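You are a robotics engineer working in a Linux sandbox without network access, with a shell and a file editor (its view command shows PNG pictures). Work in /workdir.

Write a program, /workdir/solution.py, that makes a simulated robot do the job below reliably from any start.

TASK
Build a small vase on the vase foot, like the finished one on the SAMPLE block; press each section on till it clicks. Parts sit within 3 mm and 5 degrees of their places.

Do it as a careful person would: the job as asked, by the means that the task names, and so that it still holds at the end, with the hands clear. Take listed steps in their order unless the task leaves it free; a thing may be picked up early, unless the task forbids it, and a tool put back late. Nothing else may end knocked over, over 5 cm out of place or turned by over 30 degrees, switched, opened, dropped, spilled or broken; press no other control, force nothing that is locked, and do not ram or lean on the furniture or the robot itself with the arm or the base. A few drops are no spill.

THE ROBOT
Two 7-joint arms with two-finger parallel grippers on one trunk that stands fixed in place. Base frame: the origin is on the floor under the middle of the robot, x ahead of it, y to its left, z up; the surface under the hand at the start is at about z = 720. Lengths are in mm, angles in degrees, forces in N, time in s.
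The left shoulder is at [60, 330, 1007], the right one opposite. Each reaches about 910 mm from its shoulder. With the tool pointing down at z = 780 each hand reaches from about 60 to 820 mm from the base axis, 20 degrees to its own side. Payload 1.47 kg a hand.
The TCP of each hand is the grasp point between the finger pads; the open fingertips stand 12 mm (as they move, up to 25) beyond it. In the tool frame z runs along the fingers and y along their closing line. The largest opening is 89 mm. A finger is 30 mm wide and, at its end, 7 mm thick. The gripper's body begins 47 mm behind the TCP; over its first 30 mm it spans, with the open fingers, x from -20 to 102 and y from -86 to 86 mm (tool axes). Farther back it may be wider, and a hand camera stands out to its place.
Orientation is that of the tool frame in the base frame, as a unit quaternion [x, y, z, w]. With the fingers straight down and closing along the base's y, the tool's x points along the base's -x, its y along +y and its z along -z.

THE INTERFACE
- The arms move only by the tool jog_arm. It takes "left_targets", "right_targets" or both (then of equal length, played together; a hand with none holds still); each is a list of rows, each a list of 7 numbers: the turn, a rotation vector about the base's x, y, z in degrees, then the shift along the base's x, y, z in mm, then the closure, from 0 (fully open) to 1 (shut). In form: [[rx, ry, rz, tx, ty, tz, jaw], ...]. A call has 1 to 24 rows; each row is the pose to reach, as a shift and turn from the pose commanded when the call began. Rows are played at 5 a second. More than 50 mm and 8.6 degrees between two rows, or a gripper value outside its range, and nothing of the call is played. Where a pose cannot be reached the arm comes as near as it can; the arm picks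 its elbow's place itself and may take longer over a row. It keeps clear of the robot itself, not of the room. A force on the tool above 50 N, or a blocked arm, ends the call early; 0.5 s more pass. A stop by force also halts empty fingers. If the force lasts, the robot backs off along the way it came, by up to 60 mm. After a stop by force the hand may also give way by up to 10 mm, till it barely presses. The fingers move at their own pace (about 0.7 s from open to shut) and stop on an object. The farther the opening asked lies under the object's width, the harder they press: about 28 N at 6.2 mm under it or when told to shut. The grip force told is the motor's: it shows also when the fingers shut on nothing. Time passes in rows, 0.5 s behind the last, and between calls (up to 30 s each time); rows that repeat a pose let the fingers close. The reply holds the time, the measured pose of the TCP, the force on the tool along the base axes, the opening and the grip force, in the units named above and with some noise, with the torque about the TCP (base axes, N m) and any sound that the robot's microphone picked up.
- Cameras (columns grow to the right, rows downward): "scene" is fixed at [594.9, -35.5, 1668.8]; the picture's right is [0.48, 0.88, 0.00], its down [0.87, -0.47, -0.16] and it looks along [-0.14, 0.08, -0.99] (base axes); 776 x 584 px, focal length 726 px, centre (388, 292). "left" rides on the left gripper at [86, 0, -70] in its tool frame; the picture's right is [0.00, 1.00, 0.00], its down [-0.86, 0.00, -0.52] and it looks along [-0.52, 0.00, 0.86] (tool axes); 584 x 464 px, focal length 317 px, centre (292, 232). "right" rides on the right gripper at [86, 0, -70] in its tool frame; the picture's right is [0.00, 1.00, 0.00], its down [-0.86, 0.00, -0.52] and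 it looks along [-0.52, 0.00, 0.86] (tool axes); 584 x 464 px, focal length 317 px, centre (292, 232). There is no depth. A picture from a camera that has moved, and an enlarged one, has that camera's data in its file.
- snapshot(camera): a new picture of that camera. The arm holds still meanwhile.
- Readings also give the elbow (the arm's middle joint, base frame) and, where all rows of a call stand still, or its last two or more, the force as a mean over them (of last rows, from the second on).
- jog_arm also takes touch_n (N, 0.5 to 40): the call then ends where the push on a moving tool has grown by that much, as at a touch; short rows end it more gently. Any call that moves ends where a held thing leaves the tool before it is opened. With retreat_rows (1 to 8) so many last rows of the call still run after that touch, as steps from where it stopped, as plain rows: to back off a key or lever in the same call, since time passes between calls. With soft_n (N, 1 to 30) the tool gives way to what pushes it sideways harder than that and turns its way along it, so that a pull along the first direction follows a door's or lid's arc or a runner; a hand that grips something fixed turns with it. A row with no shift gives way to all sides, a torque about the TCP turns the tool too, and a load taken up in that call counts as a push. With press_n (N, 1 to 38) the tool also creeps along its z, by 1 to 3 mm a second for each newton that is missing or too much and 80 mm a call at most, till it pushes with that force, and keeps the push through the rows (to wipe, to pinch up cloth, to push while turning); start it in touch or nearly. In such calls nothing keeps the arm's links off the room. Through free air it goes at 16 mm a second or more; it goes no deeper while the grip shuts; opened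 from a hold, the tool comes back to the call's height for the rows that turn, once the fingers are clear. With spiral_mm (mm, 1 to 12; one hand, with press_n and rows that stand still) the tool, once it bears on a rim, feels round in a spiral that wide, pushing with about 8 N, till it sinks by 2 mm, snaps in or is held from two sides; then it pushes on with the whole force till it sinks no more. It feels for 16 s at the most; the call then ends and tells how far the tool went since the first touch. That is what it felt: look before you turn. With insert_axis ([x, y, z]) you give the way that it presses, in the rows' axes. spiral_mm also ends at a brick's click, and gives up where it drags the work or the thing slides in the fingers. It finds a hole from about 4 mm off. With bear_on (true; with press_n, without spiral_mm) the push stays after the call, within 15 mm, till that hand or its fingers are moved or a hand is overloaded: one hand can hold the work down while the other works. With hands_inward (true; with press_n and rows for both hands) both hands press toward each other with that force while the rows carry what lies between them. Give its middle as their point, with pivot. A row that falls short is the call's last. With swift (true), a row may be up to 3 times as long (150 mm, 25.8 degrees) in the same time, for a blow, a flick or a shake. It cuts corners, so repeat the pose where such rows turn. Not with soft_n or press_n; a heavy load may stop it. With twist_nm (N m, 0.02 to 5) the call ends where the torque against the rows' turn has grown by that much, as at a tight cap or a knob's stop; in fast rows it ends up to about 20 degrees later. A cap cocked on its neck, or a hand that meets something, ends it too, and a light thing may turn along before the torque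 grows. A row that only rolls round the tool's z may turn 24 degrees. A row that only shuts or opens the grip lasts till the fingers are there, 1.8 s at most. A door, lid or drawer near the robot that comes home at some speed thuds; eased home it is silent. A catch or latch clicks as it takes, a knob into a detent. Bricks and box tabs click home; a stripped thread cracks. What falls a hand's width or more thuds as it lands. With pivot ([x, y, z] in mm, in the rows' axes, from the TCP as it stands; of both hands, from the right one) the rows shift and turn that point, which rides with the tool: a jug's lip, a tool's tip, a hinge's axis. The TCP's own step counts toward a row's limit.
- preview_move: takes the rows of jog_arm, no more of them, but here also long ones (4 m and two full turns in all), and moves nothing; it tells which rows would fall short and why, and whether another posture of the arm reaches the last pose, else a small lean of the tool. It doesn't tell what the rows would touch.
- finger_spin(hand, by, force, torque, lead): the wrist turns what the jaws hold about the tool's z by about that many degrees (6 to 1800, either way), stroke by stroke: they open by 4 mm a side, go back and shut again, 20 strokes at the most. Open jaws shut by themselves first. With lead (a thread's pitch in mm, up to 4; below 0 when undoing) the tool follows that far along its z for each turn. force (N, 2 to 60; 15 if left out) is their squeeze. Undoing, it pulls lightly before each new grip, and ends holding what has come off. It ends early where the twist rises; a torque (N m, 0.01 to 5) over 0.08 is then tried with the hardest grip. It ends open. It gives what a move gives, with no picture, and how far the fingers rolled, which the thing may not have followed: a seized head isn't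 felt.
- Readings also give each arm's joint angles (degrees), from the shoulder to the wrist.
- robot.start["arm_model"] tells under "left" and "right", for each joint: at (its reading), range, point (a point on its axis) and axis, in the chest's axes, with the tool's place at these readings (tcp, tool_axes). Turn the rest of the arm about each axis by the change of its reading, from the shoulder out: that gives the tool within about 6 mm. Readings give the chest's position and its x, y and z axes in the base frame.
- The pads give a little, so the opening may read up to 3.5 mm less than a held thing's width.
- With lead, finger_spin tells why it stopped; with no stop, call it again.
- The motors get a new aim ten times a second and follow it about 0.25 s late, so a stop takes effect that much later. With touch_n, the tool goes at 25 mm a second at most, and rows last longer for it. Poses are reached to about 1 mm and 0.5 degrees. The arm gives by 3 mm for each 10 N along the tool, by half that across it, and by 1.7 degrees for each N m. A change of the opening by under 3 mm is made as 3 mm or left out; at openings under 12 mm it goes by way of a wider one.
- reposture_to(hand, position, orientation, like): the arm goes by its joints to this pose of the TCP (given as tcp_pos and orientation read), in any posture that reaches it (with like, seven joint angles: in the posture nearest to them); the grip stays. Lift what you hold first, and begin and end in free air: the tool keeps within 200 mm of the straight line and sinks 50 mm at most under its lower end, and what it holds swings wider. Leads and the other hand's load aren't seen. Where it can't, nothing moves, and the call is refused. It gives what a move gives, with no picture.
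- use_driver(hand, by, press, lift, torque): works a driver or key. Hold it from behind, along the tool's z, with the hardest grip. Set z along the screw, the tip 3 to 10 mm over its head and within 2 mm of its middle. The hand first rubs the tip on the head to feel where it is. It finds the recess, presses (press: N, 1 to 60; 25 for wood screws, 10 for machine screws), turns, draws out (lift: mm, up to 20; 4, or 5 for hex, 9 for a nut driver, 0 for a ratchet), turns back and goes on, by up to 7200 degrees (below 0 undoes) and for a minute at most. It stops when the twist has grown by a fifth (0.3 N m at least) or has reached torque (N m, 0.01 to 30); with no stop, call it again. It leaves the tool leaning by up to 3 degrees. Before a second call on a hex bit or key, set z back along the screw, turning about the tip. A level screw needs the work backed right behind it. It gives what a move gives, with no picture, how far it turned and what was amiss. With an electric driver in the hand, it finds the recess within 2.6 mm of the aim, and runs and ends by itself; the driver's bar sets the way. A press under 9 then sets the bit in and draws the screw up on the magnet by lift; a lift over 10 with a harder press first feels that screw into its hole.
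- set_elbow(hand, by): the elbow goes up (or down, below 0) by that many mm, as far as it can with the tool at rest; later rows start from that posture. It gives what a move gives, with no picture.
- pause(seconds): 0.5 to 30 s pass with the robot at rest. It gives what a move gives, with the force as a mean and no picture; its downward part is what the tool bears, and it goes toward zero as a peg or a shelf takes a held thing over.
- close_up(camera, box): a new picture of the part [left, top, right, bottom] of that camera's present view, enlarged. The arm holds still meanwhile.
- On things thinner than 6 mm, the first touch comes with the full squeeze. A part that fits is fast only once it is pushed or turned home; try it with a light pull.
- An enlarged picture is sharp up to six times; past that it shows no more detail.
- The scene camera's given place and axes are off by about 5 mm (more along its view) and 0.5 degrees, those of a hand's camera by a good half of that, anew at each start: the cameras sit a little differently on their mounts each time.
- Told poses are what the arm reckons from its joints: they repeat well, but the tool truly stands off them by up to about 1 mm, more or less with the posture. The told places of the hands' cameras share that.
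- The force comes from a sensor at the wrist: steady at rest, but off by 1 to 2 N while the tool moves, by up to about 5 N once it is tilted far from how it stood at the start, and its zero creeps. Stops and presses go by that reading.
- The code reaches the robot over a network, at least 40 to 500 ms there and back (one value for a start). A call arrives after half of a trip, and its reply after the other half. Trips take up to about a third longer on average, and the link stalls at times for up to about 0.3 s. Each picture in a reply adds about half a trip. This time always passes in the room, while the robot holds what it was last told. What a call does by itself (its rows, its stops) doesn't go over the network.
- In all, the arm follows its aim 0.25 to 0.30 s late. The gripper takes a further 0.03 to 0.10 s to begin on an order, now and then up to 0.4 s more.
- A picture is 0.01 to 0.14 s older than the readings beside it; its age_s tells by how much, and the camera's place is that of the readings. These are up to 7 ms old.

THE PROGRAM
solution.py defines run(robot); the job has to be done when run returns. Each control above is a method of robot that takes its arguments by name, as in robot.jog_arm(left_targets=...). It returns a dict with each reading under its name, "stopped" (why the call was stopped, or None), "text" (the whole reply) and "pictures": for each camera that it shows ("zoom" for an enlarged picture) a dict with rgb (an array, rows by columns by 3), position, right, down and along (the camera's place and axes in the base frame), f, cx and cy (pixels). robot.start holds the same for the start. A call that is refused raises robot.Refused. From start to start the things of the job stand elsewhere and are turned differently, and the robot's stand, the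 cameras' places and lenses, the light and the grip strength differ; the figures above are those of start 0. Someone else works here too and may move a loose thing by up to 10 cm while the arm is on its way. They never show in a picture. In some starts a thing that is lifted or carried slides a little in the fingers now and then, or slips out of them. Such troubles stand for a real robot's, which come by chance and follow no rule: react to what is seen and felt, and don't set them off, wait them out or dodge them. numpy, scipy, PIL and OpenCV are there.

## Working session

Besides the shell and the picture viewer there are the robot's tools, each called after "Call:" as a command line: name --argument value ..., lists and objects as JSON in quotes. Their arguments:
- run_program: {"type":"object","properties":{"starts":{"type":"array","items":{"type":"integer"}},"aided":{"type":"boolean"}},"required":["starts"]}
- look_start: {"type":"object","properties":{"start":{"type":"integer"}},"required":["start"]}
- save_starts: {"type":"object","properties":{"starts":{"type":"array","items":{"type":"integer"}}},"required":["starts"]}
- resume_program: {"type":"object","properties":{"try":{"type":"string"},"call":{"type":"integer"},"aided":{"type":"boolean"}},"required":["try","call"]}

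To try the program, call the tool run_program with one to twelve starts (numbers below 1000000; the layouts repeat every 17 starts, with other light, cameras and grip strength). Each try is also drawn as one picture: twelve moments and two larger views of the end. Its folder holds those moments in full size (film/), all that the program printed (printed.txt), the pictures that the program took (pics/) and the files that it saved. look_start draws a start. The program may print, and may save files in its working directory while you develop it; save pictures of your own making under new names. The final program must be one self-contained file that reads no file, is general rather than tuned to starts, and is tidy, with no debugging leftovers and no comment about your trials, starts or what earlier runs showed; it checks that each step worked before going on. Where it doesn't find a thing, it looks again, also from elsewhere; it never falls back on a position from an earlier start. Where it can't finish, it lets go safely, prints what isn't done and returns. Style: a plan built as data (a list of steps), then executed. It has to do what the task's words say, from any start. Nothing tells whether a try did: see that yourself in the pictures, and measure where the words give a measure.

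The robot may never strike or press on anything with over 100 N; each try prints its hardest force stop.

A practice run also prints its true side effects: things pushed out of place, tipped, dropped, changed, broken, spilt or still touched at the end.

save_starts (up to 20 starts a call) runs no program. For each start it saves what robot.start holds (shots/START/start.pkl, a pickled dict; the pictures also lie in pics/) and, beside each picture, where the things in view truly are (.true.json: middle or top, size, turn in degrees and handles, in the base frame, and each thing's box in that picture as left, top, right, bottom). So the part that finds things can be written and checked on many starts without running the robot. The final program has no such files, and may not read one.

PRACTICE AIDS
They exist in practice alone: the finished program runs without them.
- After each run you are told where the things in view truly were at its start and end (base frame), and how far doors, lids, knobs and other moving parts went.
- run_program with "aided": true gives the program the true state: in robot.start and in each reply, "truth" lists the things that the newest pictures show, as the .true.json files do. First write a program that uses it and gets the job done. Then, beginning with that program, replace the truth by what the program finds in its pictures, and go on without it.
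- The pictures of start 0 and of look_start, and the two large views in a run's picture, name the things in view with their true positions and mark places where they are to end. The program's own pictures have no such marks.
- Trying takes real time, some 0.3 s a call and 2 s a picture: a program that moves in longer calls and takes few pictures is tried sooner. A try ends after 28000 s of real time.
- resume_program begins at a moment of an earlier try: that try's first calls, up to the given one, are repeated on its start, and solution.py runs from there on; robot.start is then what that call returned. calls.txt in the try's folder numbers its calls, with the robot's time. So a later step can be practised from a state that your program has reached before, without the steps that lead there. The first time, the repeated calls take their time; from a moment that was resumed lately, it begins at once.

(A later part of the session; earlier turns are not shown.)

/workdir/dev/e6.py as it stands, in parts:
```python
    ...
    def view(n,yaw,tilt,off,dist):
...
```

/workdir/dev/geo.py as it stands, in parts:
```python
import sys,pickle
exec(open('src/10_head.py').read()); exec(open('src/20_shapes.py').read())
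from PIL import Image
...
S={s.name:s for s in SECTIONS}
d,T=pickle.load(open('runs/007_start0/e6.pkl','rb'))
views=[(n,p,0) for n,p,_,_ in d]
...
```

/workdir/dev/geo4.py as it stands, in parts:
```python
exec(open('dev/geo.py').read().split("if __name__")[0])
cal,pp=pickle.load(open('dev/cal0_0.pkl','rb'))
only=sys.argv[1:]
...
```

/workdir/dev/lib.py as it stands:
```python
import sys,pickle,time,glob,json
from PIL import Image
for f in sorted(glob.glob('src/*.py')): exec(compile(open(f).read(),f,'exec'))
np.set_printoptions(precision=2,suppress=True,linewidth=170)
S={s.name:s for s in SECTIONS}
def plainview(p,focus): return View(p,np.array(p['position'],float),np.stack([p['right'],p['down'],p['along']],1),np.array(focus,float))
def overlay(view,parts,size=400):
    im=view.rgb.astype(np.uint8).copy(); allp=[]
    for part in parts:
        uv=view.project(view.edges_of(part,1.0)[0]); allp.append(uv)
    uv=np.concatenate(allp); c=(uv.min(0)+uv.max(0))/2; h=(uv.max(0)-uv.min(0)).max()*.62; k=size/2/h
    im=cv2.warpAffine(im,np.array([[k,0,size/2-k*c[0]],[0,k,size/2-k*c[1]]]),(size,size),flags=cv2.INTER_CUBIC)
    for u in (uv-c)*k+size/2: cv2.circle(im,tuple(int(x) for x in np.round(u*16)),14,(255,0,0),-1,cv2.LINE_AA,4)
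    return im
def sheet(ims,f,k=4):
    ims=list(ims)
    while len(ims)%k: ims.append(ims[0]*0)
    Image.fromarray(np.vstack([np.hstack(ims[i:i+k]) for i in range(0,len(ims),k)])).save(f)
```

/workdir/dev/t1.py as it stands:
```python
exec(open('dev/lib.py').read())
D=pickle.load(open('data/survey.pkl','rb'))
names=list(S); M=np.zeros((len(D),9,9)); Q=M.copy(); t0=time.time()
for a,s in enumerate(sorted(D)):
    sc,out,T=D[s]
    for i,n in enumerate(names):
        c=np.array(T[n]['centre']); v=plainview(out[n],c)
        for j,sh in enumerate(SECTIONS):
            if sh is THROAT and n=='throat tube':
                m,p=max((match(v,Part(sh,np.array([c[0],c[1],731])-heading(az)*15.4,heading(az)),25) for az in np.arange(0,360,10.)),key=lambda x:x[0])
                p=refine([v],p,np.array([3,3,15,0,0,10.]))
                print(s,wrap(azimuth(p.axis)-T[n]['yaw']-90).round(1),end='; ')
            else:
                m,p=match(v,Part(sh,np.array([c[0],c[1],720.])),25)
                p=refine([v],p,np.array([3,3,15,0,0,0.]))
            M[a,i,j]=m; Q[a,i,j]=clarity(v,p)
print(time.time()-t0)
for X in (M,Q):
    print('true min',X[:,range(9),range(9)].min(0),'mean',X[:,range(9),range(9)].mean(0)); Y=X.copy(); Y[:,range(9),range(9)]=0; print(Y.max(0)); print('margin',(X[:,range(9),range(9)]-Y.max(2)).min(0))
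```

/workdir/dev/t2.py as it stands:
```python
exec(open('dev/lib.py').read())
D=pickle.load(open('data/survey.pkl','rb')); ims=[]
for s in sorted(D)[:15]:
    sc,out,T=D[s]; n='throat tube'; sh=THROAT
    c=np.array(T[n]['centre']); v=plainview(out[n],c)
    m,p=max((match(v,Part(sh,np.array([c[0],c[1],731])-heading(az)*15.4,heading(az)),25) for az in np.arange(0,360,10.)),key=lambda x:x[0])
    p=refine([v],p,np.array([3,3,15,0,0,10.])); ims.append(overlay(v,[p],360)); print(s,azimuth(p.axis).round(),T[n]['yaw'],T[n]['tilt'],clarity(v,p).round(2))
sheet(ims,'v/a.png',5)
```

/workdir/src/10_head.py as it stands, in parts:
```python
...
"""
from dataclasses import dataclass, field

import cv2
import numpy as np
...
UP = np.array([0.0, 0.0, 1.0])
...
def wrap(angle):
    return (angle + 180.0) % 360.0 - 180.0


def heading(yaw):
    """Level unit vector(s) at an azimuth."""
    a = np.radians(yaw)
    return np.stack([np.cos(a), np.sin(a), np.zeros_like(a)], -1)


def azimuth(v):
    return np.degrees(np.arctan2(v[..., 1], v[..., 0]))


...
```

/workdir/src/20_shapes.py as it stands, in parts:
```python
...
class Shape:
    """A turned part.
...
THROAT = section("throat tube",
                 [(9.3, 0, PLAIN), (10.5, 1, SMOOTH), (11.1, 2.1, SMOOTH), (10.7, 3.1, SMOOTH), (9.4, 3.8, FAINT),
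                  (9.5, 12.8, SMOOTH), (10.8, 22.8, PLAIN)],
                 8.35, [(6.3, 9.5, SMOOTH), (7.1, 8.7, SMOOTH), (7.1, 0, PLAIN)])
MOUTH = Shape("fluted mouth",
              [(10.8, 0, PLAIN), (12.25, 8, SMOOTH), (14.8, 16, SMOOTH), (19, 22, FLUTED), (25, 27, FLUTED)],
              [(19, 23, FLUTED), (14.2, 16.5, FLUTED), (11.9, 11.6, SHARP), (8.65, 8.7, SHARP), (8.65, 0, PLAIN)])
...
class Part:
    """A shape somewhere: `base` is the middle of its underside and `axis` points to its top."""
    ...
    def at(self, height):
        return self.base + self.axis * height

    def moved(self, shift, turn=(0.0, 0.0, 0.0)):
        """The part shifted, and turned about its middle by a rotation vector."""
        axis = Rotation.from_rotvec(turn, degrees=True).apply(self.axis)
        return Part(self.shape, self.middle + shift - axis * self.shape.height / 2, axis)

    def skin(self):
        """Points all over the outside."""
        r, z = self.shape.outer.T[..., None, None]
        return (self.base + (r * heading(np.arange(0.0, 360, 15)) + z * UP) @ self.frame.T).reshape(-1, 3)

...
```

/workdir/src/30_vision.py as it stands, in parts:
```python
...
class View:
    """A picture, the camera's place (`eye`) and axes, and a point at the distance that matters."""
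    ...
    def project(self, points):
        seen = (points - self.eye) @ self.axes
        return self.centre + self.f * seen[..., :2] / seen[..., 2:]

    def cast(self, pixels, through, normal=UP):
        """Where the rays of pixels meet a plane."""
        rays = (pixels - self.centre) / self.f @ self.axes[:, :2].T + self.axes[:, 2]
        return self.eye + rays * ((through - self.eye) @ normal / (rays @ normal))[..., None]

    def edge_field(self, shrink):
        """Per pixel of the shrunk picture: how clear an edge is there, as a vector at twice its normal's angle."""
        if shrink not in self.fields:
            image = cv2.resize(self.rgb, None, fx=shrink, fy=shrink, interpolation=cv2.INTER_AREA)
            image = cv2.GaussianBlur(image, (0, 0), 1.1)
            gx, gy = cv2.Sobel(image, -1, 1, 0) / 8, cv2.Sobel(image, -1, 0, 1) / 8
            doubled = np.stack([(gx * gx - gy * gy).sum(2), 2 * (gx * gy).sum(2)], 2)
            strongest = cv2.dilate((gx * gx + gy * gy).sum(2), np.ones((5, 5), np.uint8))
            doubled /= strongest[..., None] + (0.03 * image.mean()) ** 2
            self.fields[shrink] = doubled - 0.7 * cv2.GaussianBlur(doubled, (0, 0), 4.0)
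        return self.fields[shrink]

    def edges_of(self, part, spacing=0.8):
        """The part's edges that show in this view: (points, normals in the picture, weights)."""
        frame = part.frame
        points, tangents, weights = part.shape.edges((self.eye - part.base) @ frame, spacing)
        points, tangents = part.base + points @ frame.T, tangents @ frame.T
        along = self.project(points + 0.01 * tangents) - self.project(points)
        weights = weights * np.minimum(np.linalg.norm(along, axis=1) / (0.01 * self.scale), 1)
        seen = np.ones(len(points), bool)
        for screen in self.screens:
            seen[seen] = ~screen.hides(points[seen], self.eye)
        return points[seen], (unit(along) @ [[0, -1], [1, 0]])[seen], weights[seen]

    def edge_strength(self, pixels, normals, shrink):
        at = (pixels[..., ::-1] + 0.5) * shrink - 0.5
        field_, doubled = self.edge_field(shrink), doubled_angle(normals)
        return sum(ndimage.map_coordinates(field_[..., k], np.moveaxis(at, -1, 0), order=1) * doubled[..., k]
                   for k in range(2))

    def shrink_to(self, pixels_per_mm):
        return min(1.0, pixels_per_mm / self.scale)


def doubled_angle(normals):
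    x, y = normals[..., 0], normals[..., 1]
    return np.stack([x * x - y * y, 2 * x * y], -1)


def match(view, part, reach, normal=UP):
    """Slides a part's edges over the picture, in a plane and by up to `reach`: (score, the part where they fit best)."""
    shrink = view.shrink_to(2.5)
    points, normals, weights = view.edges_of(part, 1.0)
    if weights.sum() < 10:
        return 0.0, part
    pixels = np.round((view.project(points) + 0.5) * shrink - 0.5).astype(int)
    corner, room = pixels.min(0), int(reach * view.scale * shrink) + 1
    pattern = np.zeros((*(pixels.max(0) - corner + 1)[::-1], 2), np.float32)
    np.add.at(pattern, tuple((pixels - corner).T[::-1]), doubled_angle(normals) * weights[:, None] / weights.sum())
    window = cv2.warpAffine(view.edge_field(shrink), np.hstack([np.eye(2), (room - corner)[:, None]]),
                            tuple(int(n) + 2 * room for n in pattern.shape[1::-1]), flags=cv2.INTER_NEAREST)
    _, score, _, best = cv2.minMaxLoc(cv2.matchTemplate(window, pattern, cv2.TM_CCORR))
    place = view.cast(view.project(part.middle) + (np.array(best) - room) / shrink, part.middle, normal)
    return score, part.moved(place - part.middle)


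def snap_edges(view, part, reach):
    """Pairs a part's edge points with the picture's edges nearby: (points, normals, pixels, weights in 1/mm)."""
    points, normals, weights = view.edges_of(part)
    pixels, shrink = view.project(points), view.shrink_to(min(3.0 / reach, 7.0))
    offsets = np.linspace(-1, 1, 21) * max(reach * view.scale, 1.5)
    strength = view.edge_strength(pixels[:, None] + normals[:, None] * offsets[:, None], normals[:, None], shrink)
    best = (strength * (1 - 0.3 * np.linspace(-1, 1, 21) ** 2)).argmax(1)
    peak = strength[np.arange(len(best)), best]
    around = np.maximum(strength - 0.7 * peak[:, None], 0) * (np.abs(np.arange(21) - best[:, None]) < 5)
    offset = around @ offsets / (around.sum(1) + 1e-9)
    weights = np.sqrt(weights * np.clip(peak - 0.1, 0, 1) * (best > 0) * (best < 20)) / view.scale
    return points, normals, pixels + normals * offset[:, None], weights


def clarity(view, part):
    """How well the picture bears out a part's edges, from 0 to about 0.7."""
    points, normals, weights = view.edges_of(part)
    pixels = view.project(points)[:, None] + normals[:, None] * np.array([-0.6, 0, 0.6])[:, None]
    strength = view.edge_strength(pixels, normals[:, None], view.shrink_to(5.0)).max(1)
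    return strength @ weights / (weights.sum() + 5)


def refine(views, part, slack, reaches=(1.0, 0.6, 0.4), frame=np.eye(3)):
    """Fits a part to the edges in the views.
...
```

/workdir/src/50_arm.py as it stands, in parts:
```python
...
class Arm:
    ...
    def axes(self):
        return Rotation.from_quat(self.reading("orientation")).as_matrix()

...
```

View /workdir/v/a.png

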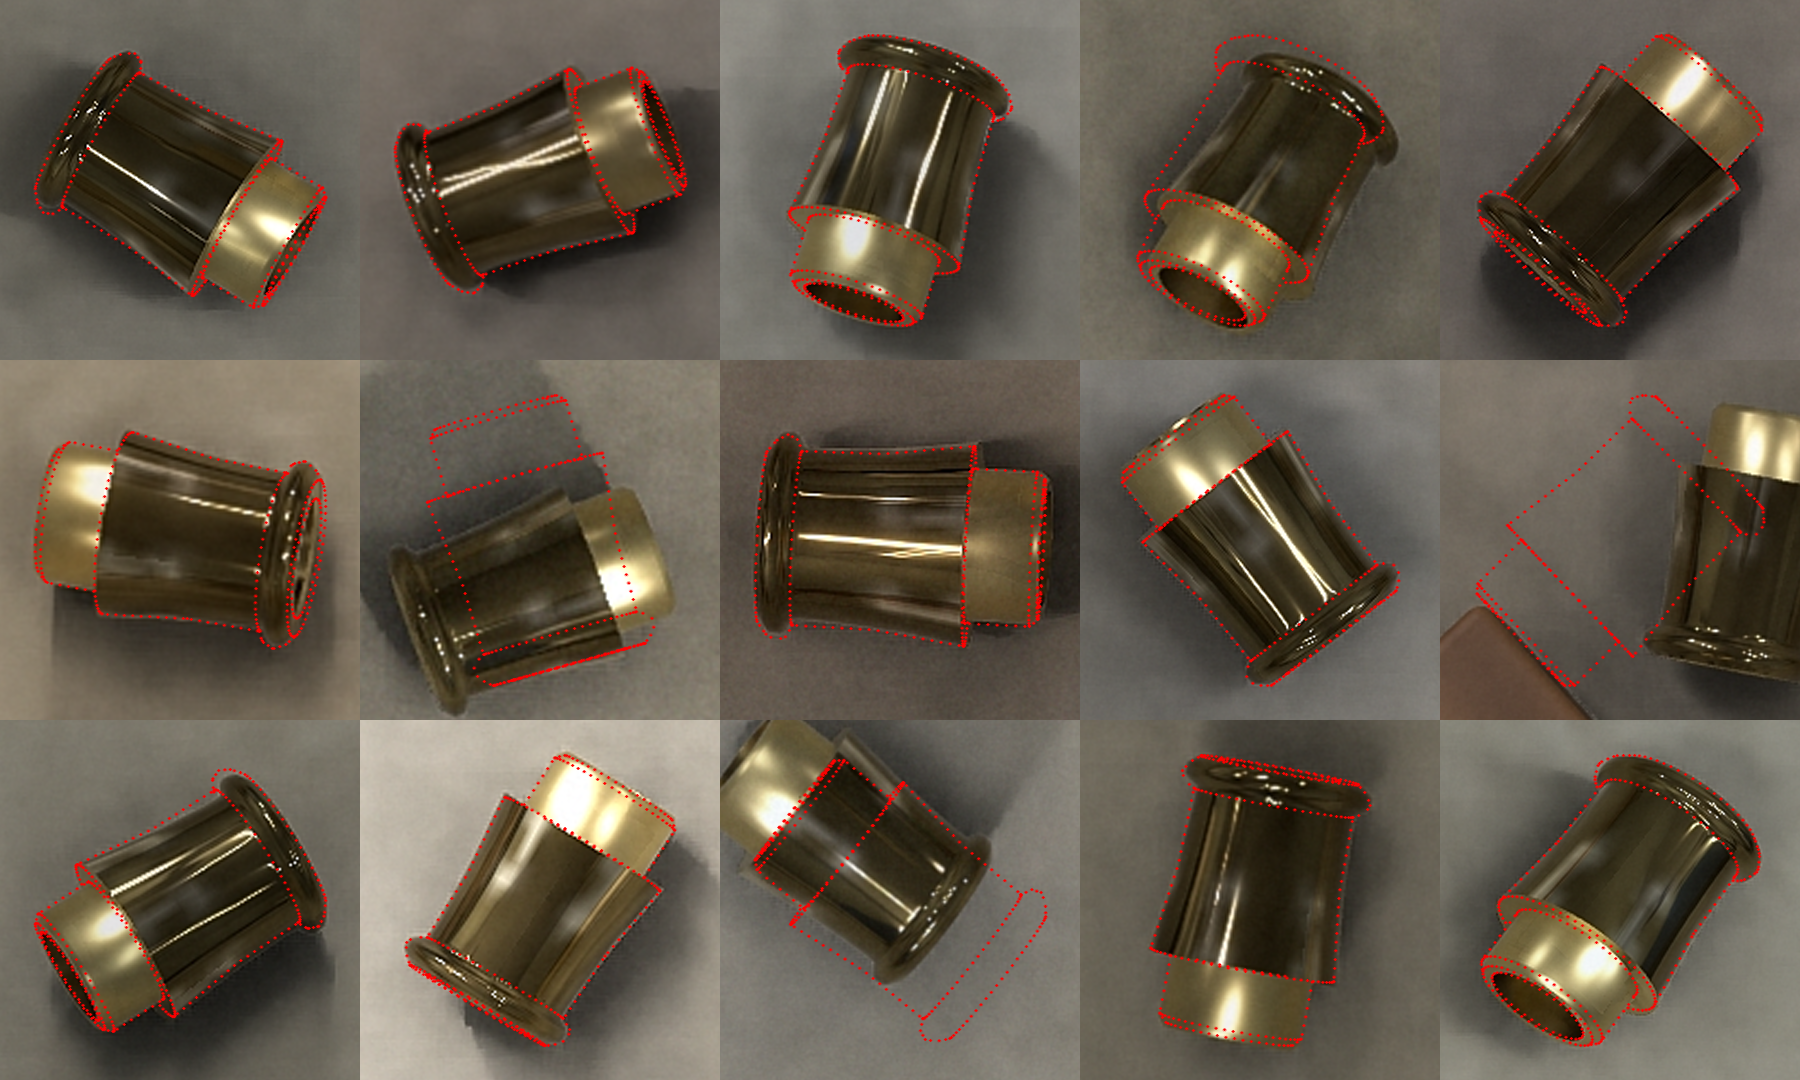

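```bash
cd /workdir && python3 - <<'EOF'
s=open('src/30_vision.py').read()
a=s.index('    def edge_field'); b=s.index('    def edges_of')
s=s[:a]+'''    def shrunk(self, shrink):
        return cv2.resize(self.rgb, None, fx=shrink, fy=shrink, interpolation=cv2.INTER_AREA)

    def edge_field(self, shrink):
        """Per pixel of the shrunk picture: how clear an edge is there, as a vector at twice its normal's angle."""
        if shrink not in self.fields:
            red, green, blue = cv2.split(np.log(self.shrunk(shrink) + 0.5 * self.rgb.mean()))
            image = cv2.GaussianBlur(cv2.merge([(red + green + blue) / 3, red + green - 2 * blue]), (0, 0), 1.1)
            gx, gy = cv2.Sobel(image, -1, 1, 0) / 8, cv2.Sobel(image, -1, 0, 1) / 8
            doubled = np.stack([(gx * gx - gy * gy).sum(2), 2 * (gx * gy).sum(2)], 2)
            doubled /= cv2.dilate((gx * gx + gy * gy).sum(2), np.ones((5, 5), np.uint8))[..., None] + 0.02 ** 2
            self.fields[shrink] = doubled - 0.7 * cv2.GaussianBlur(doubled, (0, 0), 4.0)
        return self.fields[shrink]

    @cached_property
    def tints(self):
        """How much redder and how much yellower than the table around it each pixel is."""
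        red, green, blue = cv2.split(np.log(cv2.GaussianBlur(self.rgb, (0, 0), 1.0) + 12))
        tints = []
        for tint in (red - green, green - blue):
            coarse = cv2.resize(tint, None, fx=0.2 / self.scale, fy=0.2 / self.scale, interpolation=cv2.INTER_AREA)
            table = ndimage.median_filter(coarse, footprint=np.tile([[1, 0], [0, 0]], (20, 20)), mode="reflect")
            tints.append(tint - cv2.resize(table, tuple(self.size.tolist())))
        return tints

    @cached_property
    def brass(self):
        red, yellow = self.tints
        return (yellow > 0.16) & (red < 0.45 * yellow + 0.01)

    @cached_property
    def brass_field(self):
        """1 on brass, 0 off it, and in between on glare."""
        return np.maximum(self.brass, 0.7 * (self.rgb[..., :2].min(2) > 235)).astype(np.float32)

'''+s[b:]
a=s.index('def match('); b=s.index('def snap_edges')
s=s[:a]+'''def silhouette(view, part, to_canvas, size, rim):
    """Weights that sum brass on a part's outside against brass in a band of width `rim` around it."""
    rings = np.round(to_canvas(view.project(part.skin()))).astype(np.int32).reshape(len(part.shape.outer), -1, 2)
    inside = np.zeros(size[::-1], np.uint8)
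    for pair in zip(rings, rings[1:]):
        cv2.fillConvexPoly(inside, cv2.convexHull(np.concatenate(pair)), 1)
    distance = cv2.distanceTransform(1 - inside, cv2.DIST_L2, 3)
    around = (distance > 1) & (distance <= rim)
    if part.shape is not MOUTH:
        cv2.fillConvexPoly(inside, rings[-1], 0)
    return inside / max(inside.sum(), 1) - around / around.sum()


def match(view, part, reach, alone=True, normal=UP):
    """Slides a part over the picture, in a plane and by up to `reach`: (score, the part where it fits best).

    Edges count, and for a part that is `alone` also its patch of brass.
    """
    shrink = view.shrink_to(2.5)
    points, normals, weights = view.edges_of(part, 1.0)
    if weights.sum() < 10:
        return 0.0, part
    rim, room = (int(length * view.scale * shrink) + 1 for length in (3.0, reach))
    outline = (view.project(part.skin()) + 0.5) * shrink - 0.5
    corner = np.floor(outline.min(0)) - rim
    size = (np.ceil(outline.max(0)) + rim + 1 - corner).astype(int)

    def to_canvas(pixels):
        return (pixels + 0.5) * shrink - 0.5 - corner

    def scores(image, pattern):
        window = cv2.warpAffine(image, np.hstack([np.eye(2), (room - corner)[:, None]]),
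                                tuple((size + 2 * room).tolist()), flags=cv2.INTER_NEAREST)
        return cv2.matchTemplate(window, pattern.astype(np.float32), cv2.TM_CCORR)

    pattern = np.zeros((*size[::-1], 2))
    cells = np.round(to_canvas(view.project(points))).astype(int)
    np.add.at(pattern, (cells[:, 1], cells[:, 0]), doubled_angle(normals) * weights[:, None] / weights.sum())
    score = scores(view.edge_field(shrink), pattern)
    if alone:
        brass = cv2.resize(view.brass_field, None, fx=shrink, fy=shrink, interpolation=cv2.INTER_AREA)
        score += 0.4 * scores(brass, silhouette(view, part, to_canvas, size, rim))
    _, score, _, best = cv2.minMaxLoc(score)
    place = view.cast(view.project(part.middle) + (np.array(best) - room) / shrink, part.middle, normal)
    return score, part.moved(place - part.middle)


'''+s[b:]
open('src/30_vision.py','w').write(s)
s=open('src/10_head.py').read()
s=s.replace("from dataclasses import dataclass, field\n","from dataclasses import dataclass, field\nfrom functools import cached_property\n")
open('src/10_head.py','w').write(s)
s=open('dev/t1.py').read()
s=s.replace("                print(s,wrap(azimuth(p.axis)-T[n]['yaw']-90).round(1),end='; ')\n","")
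s=s.replace("M[a,i,j]=m;","if i==j: F[s,n]=p.base,p.axis\n            M[a,i,j]=m;").replace("t0=time.time()","t0=time.time(); F={}")
s+="pickle.dump(F,open('data/fits.pkl','wb'))\n"
open('dev/t1.py','w').write(s)
EOF
python3 dev/t1.py; python3 dev/t2.py
```

```text
85.24178552627563
true min [0.53 0.55 0.49 0.62 0.64 0.57 0.67 0.48 0.62] mean [0.64 0.73 0.64 0.77 0.75 0.62 0.74 0.6  0.78]
[[0.   0.49 0.45 0.59 0.27 0.19 0.2  0.18 0.33]
 [0.46 0.   0.44 0.54 0.15 0.19 0.21 0.2  0.21]
 [0.39 0.43 0.   0.42 0.21 0.24 0.25 0.24 0.21]
 [0.58 0.48 0.41 0.   0.23 0.29 0.35 0.27 0.26]
 [0.23 0.22 0.19 0.23 0.   0.48 0.38 0.4  0.52]
 [0.11 0.11 0.09 0.12 0.27 0.   0.54 0.44 0.38]
 [0.12 0.13 0.11 0.12 0.28 0.65 0.   0.6  0.38]
 [0.15 0.14 0.15 0.14 0.24 0.3  0.29 0.   0.24]
 [0.32 0.27 0.25 0.36 0.3  0.25 0.25 0.25 0.  ]]
margin [-0.01  0.23  0.06  0.14  0.15  0.04  0.08  0.24  0.33]
true min [0.42 0.5  0.42 0.47 0.44 0.43 0.42 0.3  0.52] mean [0.46 0.57 0.48 0.58 0.53 0.51 0.51 0.41 0.62]
[[0.   0.22 0.28 0.33 0.15 0.12 0.12 0.09 0.21]
 [0.22 0.   0.24 0.23 0.1  0.12 0.12 0.11 0.13]
 [0.21 0.24 0.   0.24 0.09 0.1  0.09 0.09 0.14]
 [0.35 0.21 0.19 0.   0.12 0.13 0.22 0.09 0.26]
 [0.09 0.07 0.05 0.17 0.   0.35 0.31 0.29 0.45]
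 [0.07 0.06 0.05 0.13 0.28 0.   0.49 0.33 0.4 ]
 [0.09 0.06 0.05 0.12 0.22 0.53 0.   0.33 0.4 ]
 [0.07 0.06 0.06 0.06 0.1  0.13 0.12 0.   0.18]
 [0.1  0.1  0.08 0.12 0.23 0.13 0.15 0.16 0.  ]]
margin [0.11 0.28 0.2  0.21 0.1  0.05 0.03 0.17 0.37]
17 -152.0 103.0 87 0.3
18 116.0 -143.0 87 0.42
19 -16.0 88.0 87 0.48
20 -136.0 46.0 86 0.38
21 -161.0 96.0 87 0.4
22 -57.0 -158.0 87 0.42
23 -53.0 -157.0 87 0.4
24 30.0 131.0 87 0.31
25 2.0 105.0 87 0.45
26 170.0 -10.0 86 0.32
27 -11.0 91.0 87 0.43
28 160.0 -98.0 87 0.51
29 173.0 -82.0 87 0.37
30 -123.0 134.0 87 0.47
31 111.0 -148.0 87 0.41
```

```bash
cd /workdir && cat > dev/t3.py <<'EOF'
exec(open('dev/lib.py').read())
D=pickle.load(open('data/survey.pkl','rb')); F=pickle.load(open('data/fits.pkl','rb'))
names=list(S); V={n:[] for n in S}
for s in sorted(D):
    sc,out,T=D[s]; v0=plainview(sc,[500,0,730])
    ns=[n for n in names if n!='throat tube']
    uv=np.array([v0.project(F[s,n][0]+[0,0,S[n].height*.6]) for n in ns]); P=np.array([[*T[n]['centre'][:2],720+S[n].height*.6] for n in ns])
    def cam(x): return v0.eye+v0.axes@x[:3], v0.axes@Rotation.from_rotvec(x[3:],degrees=True).as_matrix()
    def res(x):
        e,R=cam(x); q=(P-e)@R
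        return np.concatenate([(v0.centre+v0.f*q[:,:2]/q[:,2:]-uv).ravel()/.3,x/[5,5,10,.5,.5,.5]])
    r=least_squares(res,np.zeros(6)); print(s,r.x,np.abs(r.fun[:-6]).max().round(1))
    e,R=cam(r.x)
    for n in names:
        v=View(out[n],e,R,np.array(T[n]['centre'],float)); b,ax=F[s,n]; p=Part(S[n],b,ax)
        m=v.cast(v0.project(p.middle),np.array([0,0,720+S[n].height/2 if n!='throat tube' else 731.]))
        V[n].append((v,p.moved(m-p.middle)))
d,T=pickle.load(open('runs/007_start0/e6.pkl','rb')); cal,pp=pickle.load(open('dev/cal0_0.pkl','rb'))
for n,p,_,_ in d:
    R=np.stack([p['right'],p['down'],p['along']],1); c=np.array(T[n]['centre'],float)
    v=View(p,p['position']+R@cal[:3],R@Rotation.from_rotvec(cal[3:],degrees=True).as_matrix(),c)
    if n=='throat tube': part=Part(THROAT,np.array([c[0],c[1],731])-heading(207.)*15.4,heading(207.))
    else: part=Part(S[n],np.array([c[0],c[1],720]))
    V[n].append((v,match(v,part,4,False)[1]))
ims=[]
for n in names:
    if sys.argv[1:] and not any(a in n for a in sys.argv[1:]): continue
    s=S[n]; O0=s.outline.copy(); O=O0.copy(); looks=s.looks; no=len(s.outer); nv=len(O); parts=[p for _,p in V[n]]
    for it,reach in enumerate((.9,.7,.5,.4,.4,.35)):
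        s=Shape(n,[(*v,l) for v,l in zip(O[:no],looks[:no])],[(*v,l) for v,l in zip(O[no:],looks[no:])])
        obs=[]
        for k,(v,_) in enumerate(V[n]):
            p=refine([v],Part(s,parts[k].base,parts[k].axis),np.array([3,3,.02,0,0,0] if n!='throat tube' else [3,3,.02,0,0,5.]),(reach,)); parts[k]=p
            pts,nn,px,w=snap_edges(v,p,reach); loc=(pts-p.base)@p.frame
            obs.append((v,p.base,p.frame,s.origin,np.arctan2(loc[:,1],loc[:,0]),nn,px,w))
        tie=[] if n=='fluted mouth' else [(no-4,no-3,1,0),(no-1,no,1,0),(no-3,no-2,0,0),(no,no+1,0,0),(no-1,no-4,1,8)]
        def res(x):
            Ox=x.reshape(-1,2); out=[]
            for v,b,Fm,org,tu,nn,px,w in obs:
                r=np.interp(org,np.arange(nv),Ox[:,0]); z=np.interp(org,np.arange(nv),Ox[:,1])
                e=((v.project(np.stack([r*np.cos(tu),r*np.sin(tu),z],1)@Fm.T+b)-px)*nn).sum(1)*w; out.append(e/(1+(e/.1)**2)**.25)
            return np.concatenate(out+[(Ox-O0).ravel()*.7,[Ox[0,1]*50,Ox[-1,1]*50],[(Ox[i,c]-Ox[j,c]-dd)*30 for i,j,c,dd in tie]])
        O=least_squares(res,O.ravel(),max_nfev=6).x.reshape(-1,2)
    print(n,np.mean([clarity(v,p) for (v,_),p in zip(V[n],parts)]).round(2)); print('  ',[(round(float(r),2),round(float(z),2)) for r,z in O])
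    # per-circle visibility
    acc=[[] for _ in range(nv)]
    for (v,_),p in zip(V[n],parts):
        pts,nn,w=v.edges_of(p); org=s.origin; st=v.edge_strength(v.project(pts),nn,v.shrink_to(5))
        for k in range(nv):
            if (org==k).any(): acc[k].append(st[org==k].mean())
    print('   vis',[round(float(np.mean(a)),2) if a else None for a in acc])
    ims+=[overlay(V[n][k][0],[parts[k]],300) for k in (0,-1)]
sheet(ims,'v/a.png',6)
EOF
python3 dev/t3.py
```

```text
17 [ -0.66  -0.14 -10.46   0.55   0.09  -0.17] 1.2
18 [-3.23 -0.06  2.53 -0.16 -0.68 -0.1 ] 0.7
19 [-2.76 -1.96 -0.28 -0.13 -0.28 -0.04] 1.2
20 [-1.01  2.43 -9.47  0.3  -0.12  0.27] 1.1
21 [ 1.59 -4.49  1.76  0.23  0.01 -0.36] 1.5
22 [ 0.11  2.68 -1.51 -0.33 -0.28 -0.46] 0.7
23 [  1.7   -1.76 -12.68   0.21   0.6   -0.02] 0.9
24 [  2.87   0.79 -10.67   0.19   0.28   0.25] 0.8
25 [-1.42  3.83  5.28 -0.21 -0.13  0.38] 1.7
26 [ -2.88  -2.83 -16.29  -0.47   0.28  -0.03] 1.0
27 [ 1.41 -0.16  1.11 -0.38 -0.15 -0.09] 1.4
28 [ 1.08  1.45  7.41 -0.22  0.14  0.02] 1.1
29 [ 0.74 -1.6   4.33  0.62  0.46 -0.18] 1.9
30 [-0.17  4.47 -6.63  0.04  0.18 -0.03] 1.4
31 [-3.31  1.83 -6.6   0.04 -0.63  0.81] 1.1
32 [ 3.24 -0.73 -2.36  0.27  0.25  0.03] 1.2
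33 [-1.1   1.95 -0.59  0.81  0.18 -0.04] 1.2
vase foot 0.1
   [(28.49, 0.0), (28.98, 4.9), (27.16, 7.18), (24.45, 10.48), (18.64, 25.76), (15.83, 25.76), (15.83, 32.69), (15.1, 33.76), (13.76, 33.76), (13.76, 24.35), (0.0, 25.0), (0.0, 0.0)]
   vis [0.03, 0.07, 0.04, 0.01, 0.08, 0.03, 0.05, 0.06, 0.09, 0.02, None, None]
lower belly cup 0.08
   [(18.59, 0.0), (18.9, 5.9), (22.19, 11.05), (27.75, 23.06), (24.94, 23.06), (24.94, 30.01), (24.27, 31.06), (22.99, 31.06), (22.99, 16.64), (15.97, 8.83), (16.43, 0.0)]
   vis [0.45, None, 0.65, 0.06, 0.03, 0.02, 0.04, 0.06, 0.05, 0.06, 0.05]
belly ring 0.06
   [(27.77, 0.0), (29.37, 8.31), (29.68, 15.62), (28.88, 23.64), (23.6, 23.64), (23.6, 30.72), (23.43, 31.64), (21.6, 31.64), (21.6, 13.05), (25.4, 8.7), (25.53, 0.0)]
   vis [-0.01, 0.02, 0.02, 0.06, 0.01, 0.02, 0.02, 0.06, -0.01, None, 0.07]
shoulder ring 0.21
   [(28.76, -0.0), (25.48, 10.4), (20.57, 23.8), (14.96, 23.8), (14.95, 31.04), (14.22, 31.8), (12.93, 31.8), (12.93, 22.04), (24.2, 8.7), (24.22, 0.0)]
   vis [0.2, 0.2, 0.19, 0.11, 0.1, 0.12, 0.25, 0.17, None, 0.5]
neck cone 0.06
   [(20.47, 0.0), (15.58, 15.98), (11.87, 32.62), (7.52, 32.62), (7.52, 39.63), (6.8, 40.62), (5.45, 40.62), (5.45, 18.61), (15.3, 8.7), (15.3, 0.0)]
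   vis [0.04, 0.03, 0.05, 0.02, 0.03, 0.03, 0.05, 0.02, None, None]
neck collar 0.1
   [(11.89, -0.0), (10.11, 13.2), (11.51, 14.06), (11.64, 15.72), (11.11, 16.78), (9.82, 17.55), (7.24, 17.55), (7.24, 24.28), (6.47, 25.55), (5.12, 25.55), (5.12, 11.43), (7.85, 8.7), (7.78, -0.0)]
   vis [0.07, None, 0.07, 0.05, 0.33, 0.1, 0.05, 0.05, 0.07, 0.09, 0.03, None, 0.0]
neck bead 0.08
   [(9.79, 0.0), (10.3, 1.4), (11.74, 4.64), (12.65, 8.95), (11.83, 13.56), (10.3, 16.5), (9.56, 17.7), (6.75, 17.7), (6.75, 24.87), (6.69, 25.7), (4.78, 25.7), (4.78, 11.55), (7.5, 8.7), (7.71, 0.0)]
   vis [0.02, 0.01, 0.07, 0.07, 0.05, None, 0.05, 0.05, 0.04, 0.04, 0.06, 0.04, None, 0.08]
throat tube 0.09
   [(8.85, 0.0), (10.27, 1.21), (10.59, 2.02), (10.24, 2.79), (8.96, 3.67), (9.21, 12.88), (10.79, 22.62), (8.04, 22.62), (8.04, 30.59), (7.49, 30.62), (6.39, 30.62), (6.39, 9.5), (7.1, 8.7), (6.91, -0.0)]
   vis [0.03, 0.07, 0.1, 0.09, 0.03, 0.1, 0.04, 0.03, 0.09, 0.02, 0.02, None, None, 0.01]
fluted mouth 0.11
   [(10.76, -0.0), (12.26, 8.0), (14.8, 16.0), (19.0, 22.0), (25.0, 27.0), (19.0, 23.0), (14.2, 16.5), (11.87, 11.43), (8.35, 8.72), (8.85, 0.0)]
   vis [0.02, None, None, None, None, None, None, 0.09, 0.11, 0.09]
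```

View /workdir/v/a.png

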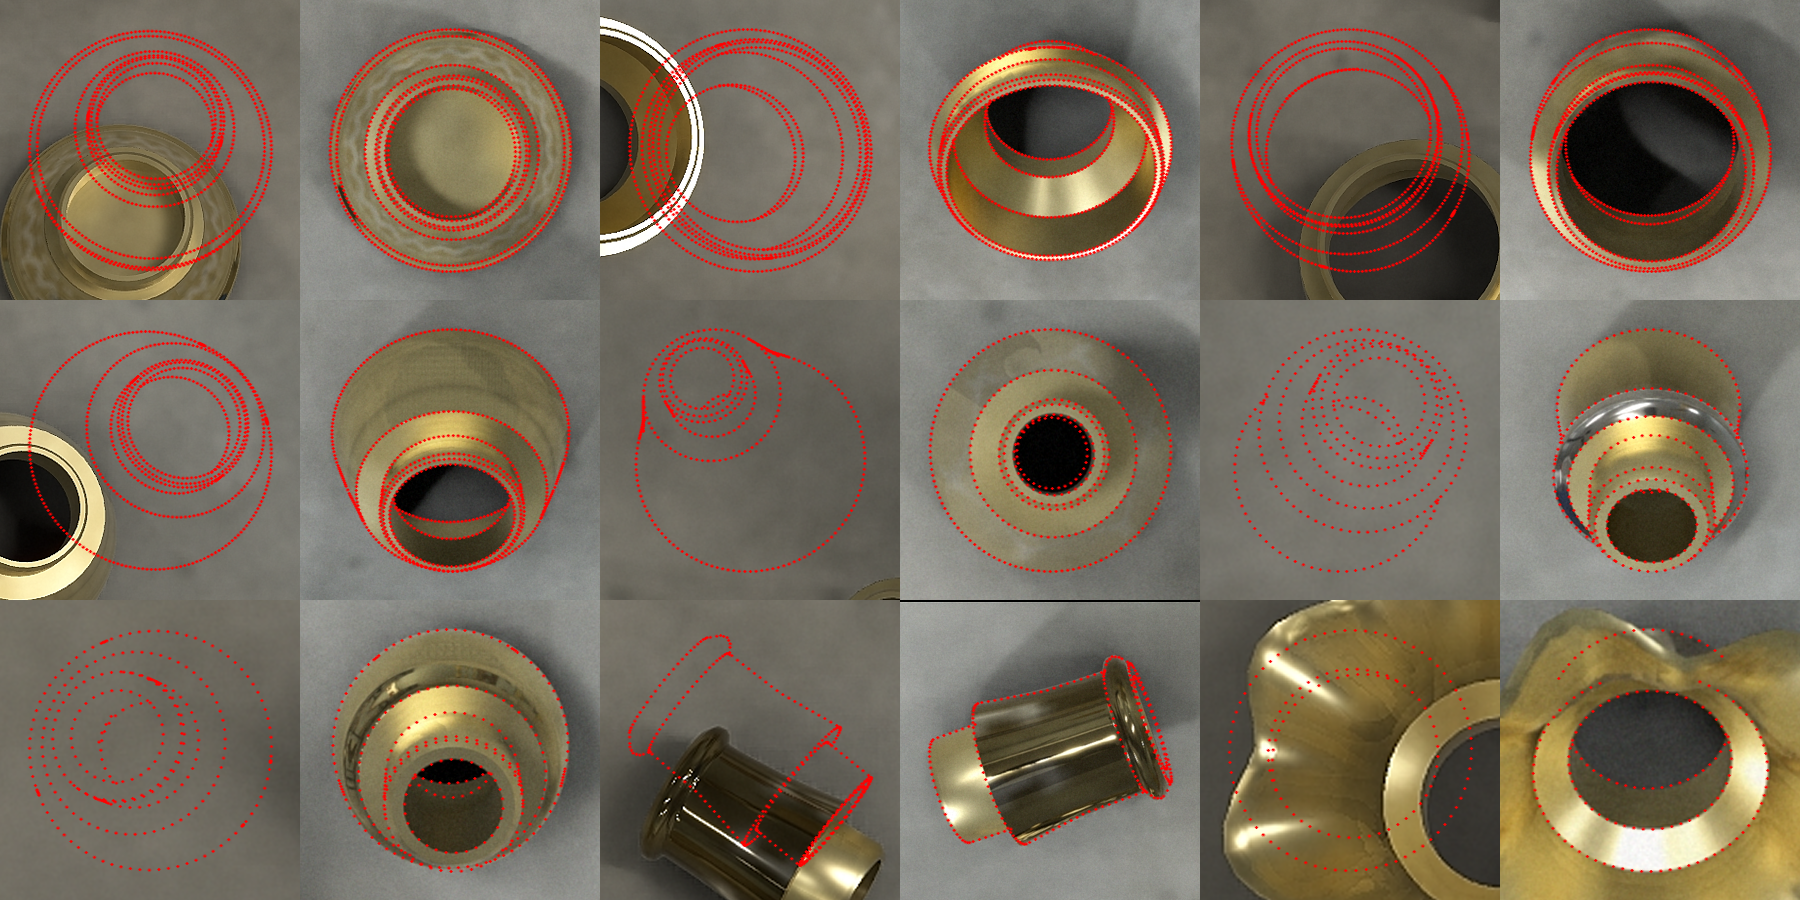

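```bash
cd /workdir && sed -i 's/m=v.cast(v0.project(p.middle)/m=View(sc,e,R,p.base).cast(v0.project(p.middle)/' dev/t3.py && python3 dev/t3.py | tail -27
```

```text
vase foot 0.48
   [(28.37, -0.0), (28.79, 5.4), (27.13, 7.09), (24.3, 10.42), (18.59, 25.78), (15.87, 25.78), (15.87, 32.37), (15.01, 33.78), (13.73, 33.78), (13.73, 23.87), (0.0, 25.0), (0.0, 0.0)]
   vis [0.47, 0.48, 0.27, 0.17, 0.51, 0.3, 0.25, 0.48, 0.44, 0.27, None, None]
lower belly cup 0.57
   [(18.55, 0.0), (18.9, 5.9), (22.16, 11.06), (27.74, 23.05), (24.99, 23.05), (25.0, 29.8), (24.17, 31.04), (22.94, 31.04), (22.96, 16.9), (16.01, 8.55), (16.18, -0.0)]
   vis [0.46, None, 0.63, 0.64, 0.29, 0.25, 0.49, 0.63, 0.41, 0.63, 0.46]
belly ring 0.49
   [(27.77, 0.0), (29.36, 8.31), (29.14, 15.7), (28.83, 23.66), (23.62, 23.66), (23.63, 30.4), (22.8, 31.66), (21.55, 31.67), (21.56, 14.07), (25.4, 8.7), (25.35, 0.0)]
   vis [0.54, 0.46, 0.61, 0.61, 0.29, 0.26, 0.28, 0.62, 0.06, None, 0.64]
shoulder ring 0.54
   [(28.72, -0.0), (25.34, 10.35), (20.52, 23.88), (14.97, 23.88), (14.97, 31.06), (14.18, 31.88), (12.91, 31.89), (12.92, 22.04), (24.2, 8.7), (24.25, 0.0)]
   vis [0.52, 0.26, 0.57, 0.35, 0.25, 0.4, 0.61, 0.47, None, 0.64]
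neck cone 0.54
   [(20.52, 0.0), (14.68, 15.84), (11.88, 32.54), (7.61, 32.54), (7.61, 39.47), (6.8, 40.54), (5.51, 40.54), (5.51, 18.51), (15.3, 8.7), (15.3, 0.0)]
   vis [0.61, 0.32, 0.6, 0.29, 0.24, 0.37, 0.61, -0.0, None, None]
neck collar 0.52
   [(11.94, 0.0), (10.08, 13.2), (11.54, 14.08), (11.64, 16.04), (11.13, 16.81), (9.83, 17.58), (7.26, 17.58), (7.26, 24.02), (6.42, 25.58), (5.06, 25.58), (5.06, 11.26), (7.85, 8.7), (7.84, 0.0)]
   vis [0.54, None, 0.48, 0.41, 0.34, 0.57, 0.3, 0.27, 0.48, 0.65, 0.1, None, 0.48]
neck bead 0.52
   [(9.75, 0.0), (10.33, 1.39), (11.75, 4.72), (12.56, 8.38), (11.62, 13.93), (10.3, 16.5), (9.54, 17.74), (6.8, 17.74), (6.8, 24.47), (5.99, 25.74), (4.74, 25.75), (4.74, 12.22), (7.5, 8.7), (7.61, 0.0)]
   vis [0.58, 0.59, 0.61, 0.57, 0.58, None, 0.52, 0.31, 0.3, 0.34, 0.64, 0.12, None, 0.54]
throat tube 0.45
   [(8.6, 0.0), (10.25, 1.25), (10.56, 2.05), (10.27, 2.74), (8.73, 3.67), (9.23, 12.9), (10.76, 22.54), (8.03, 22.54), (8.03, 30.57), (7.56, 30.55), (6.86, 30.55), (6.86, 9.5), (7.1, 8.7), (6.67, 0.0)]
   vis [0.39, 0.6, 0.52, 0.41, 0.07, 0.39, 0.29, 0.29, 0.39, 0.28, 0.26, None, None, 0.28]
fluted mouth 0.62
   [(10.76, 0.0), (12.25, 8.0), (14.8, 16.0), (19.0, 22.0), (25.0, 27.0), (19.0, 23.0), (14.2, 16.5), (11.86, 11.47), (8.37, 8.86), (8.69, 0.0)]
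   vis [0.08, None, None, None, None, None, None, 0.6, 0.67, 0.49]
```

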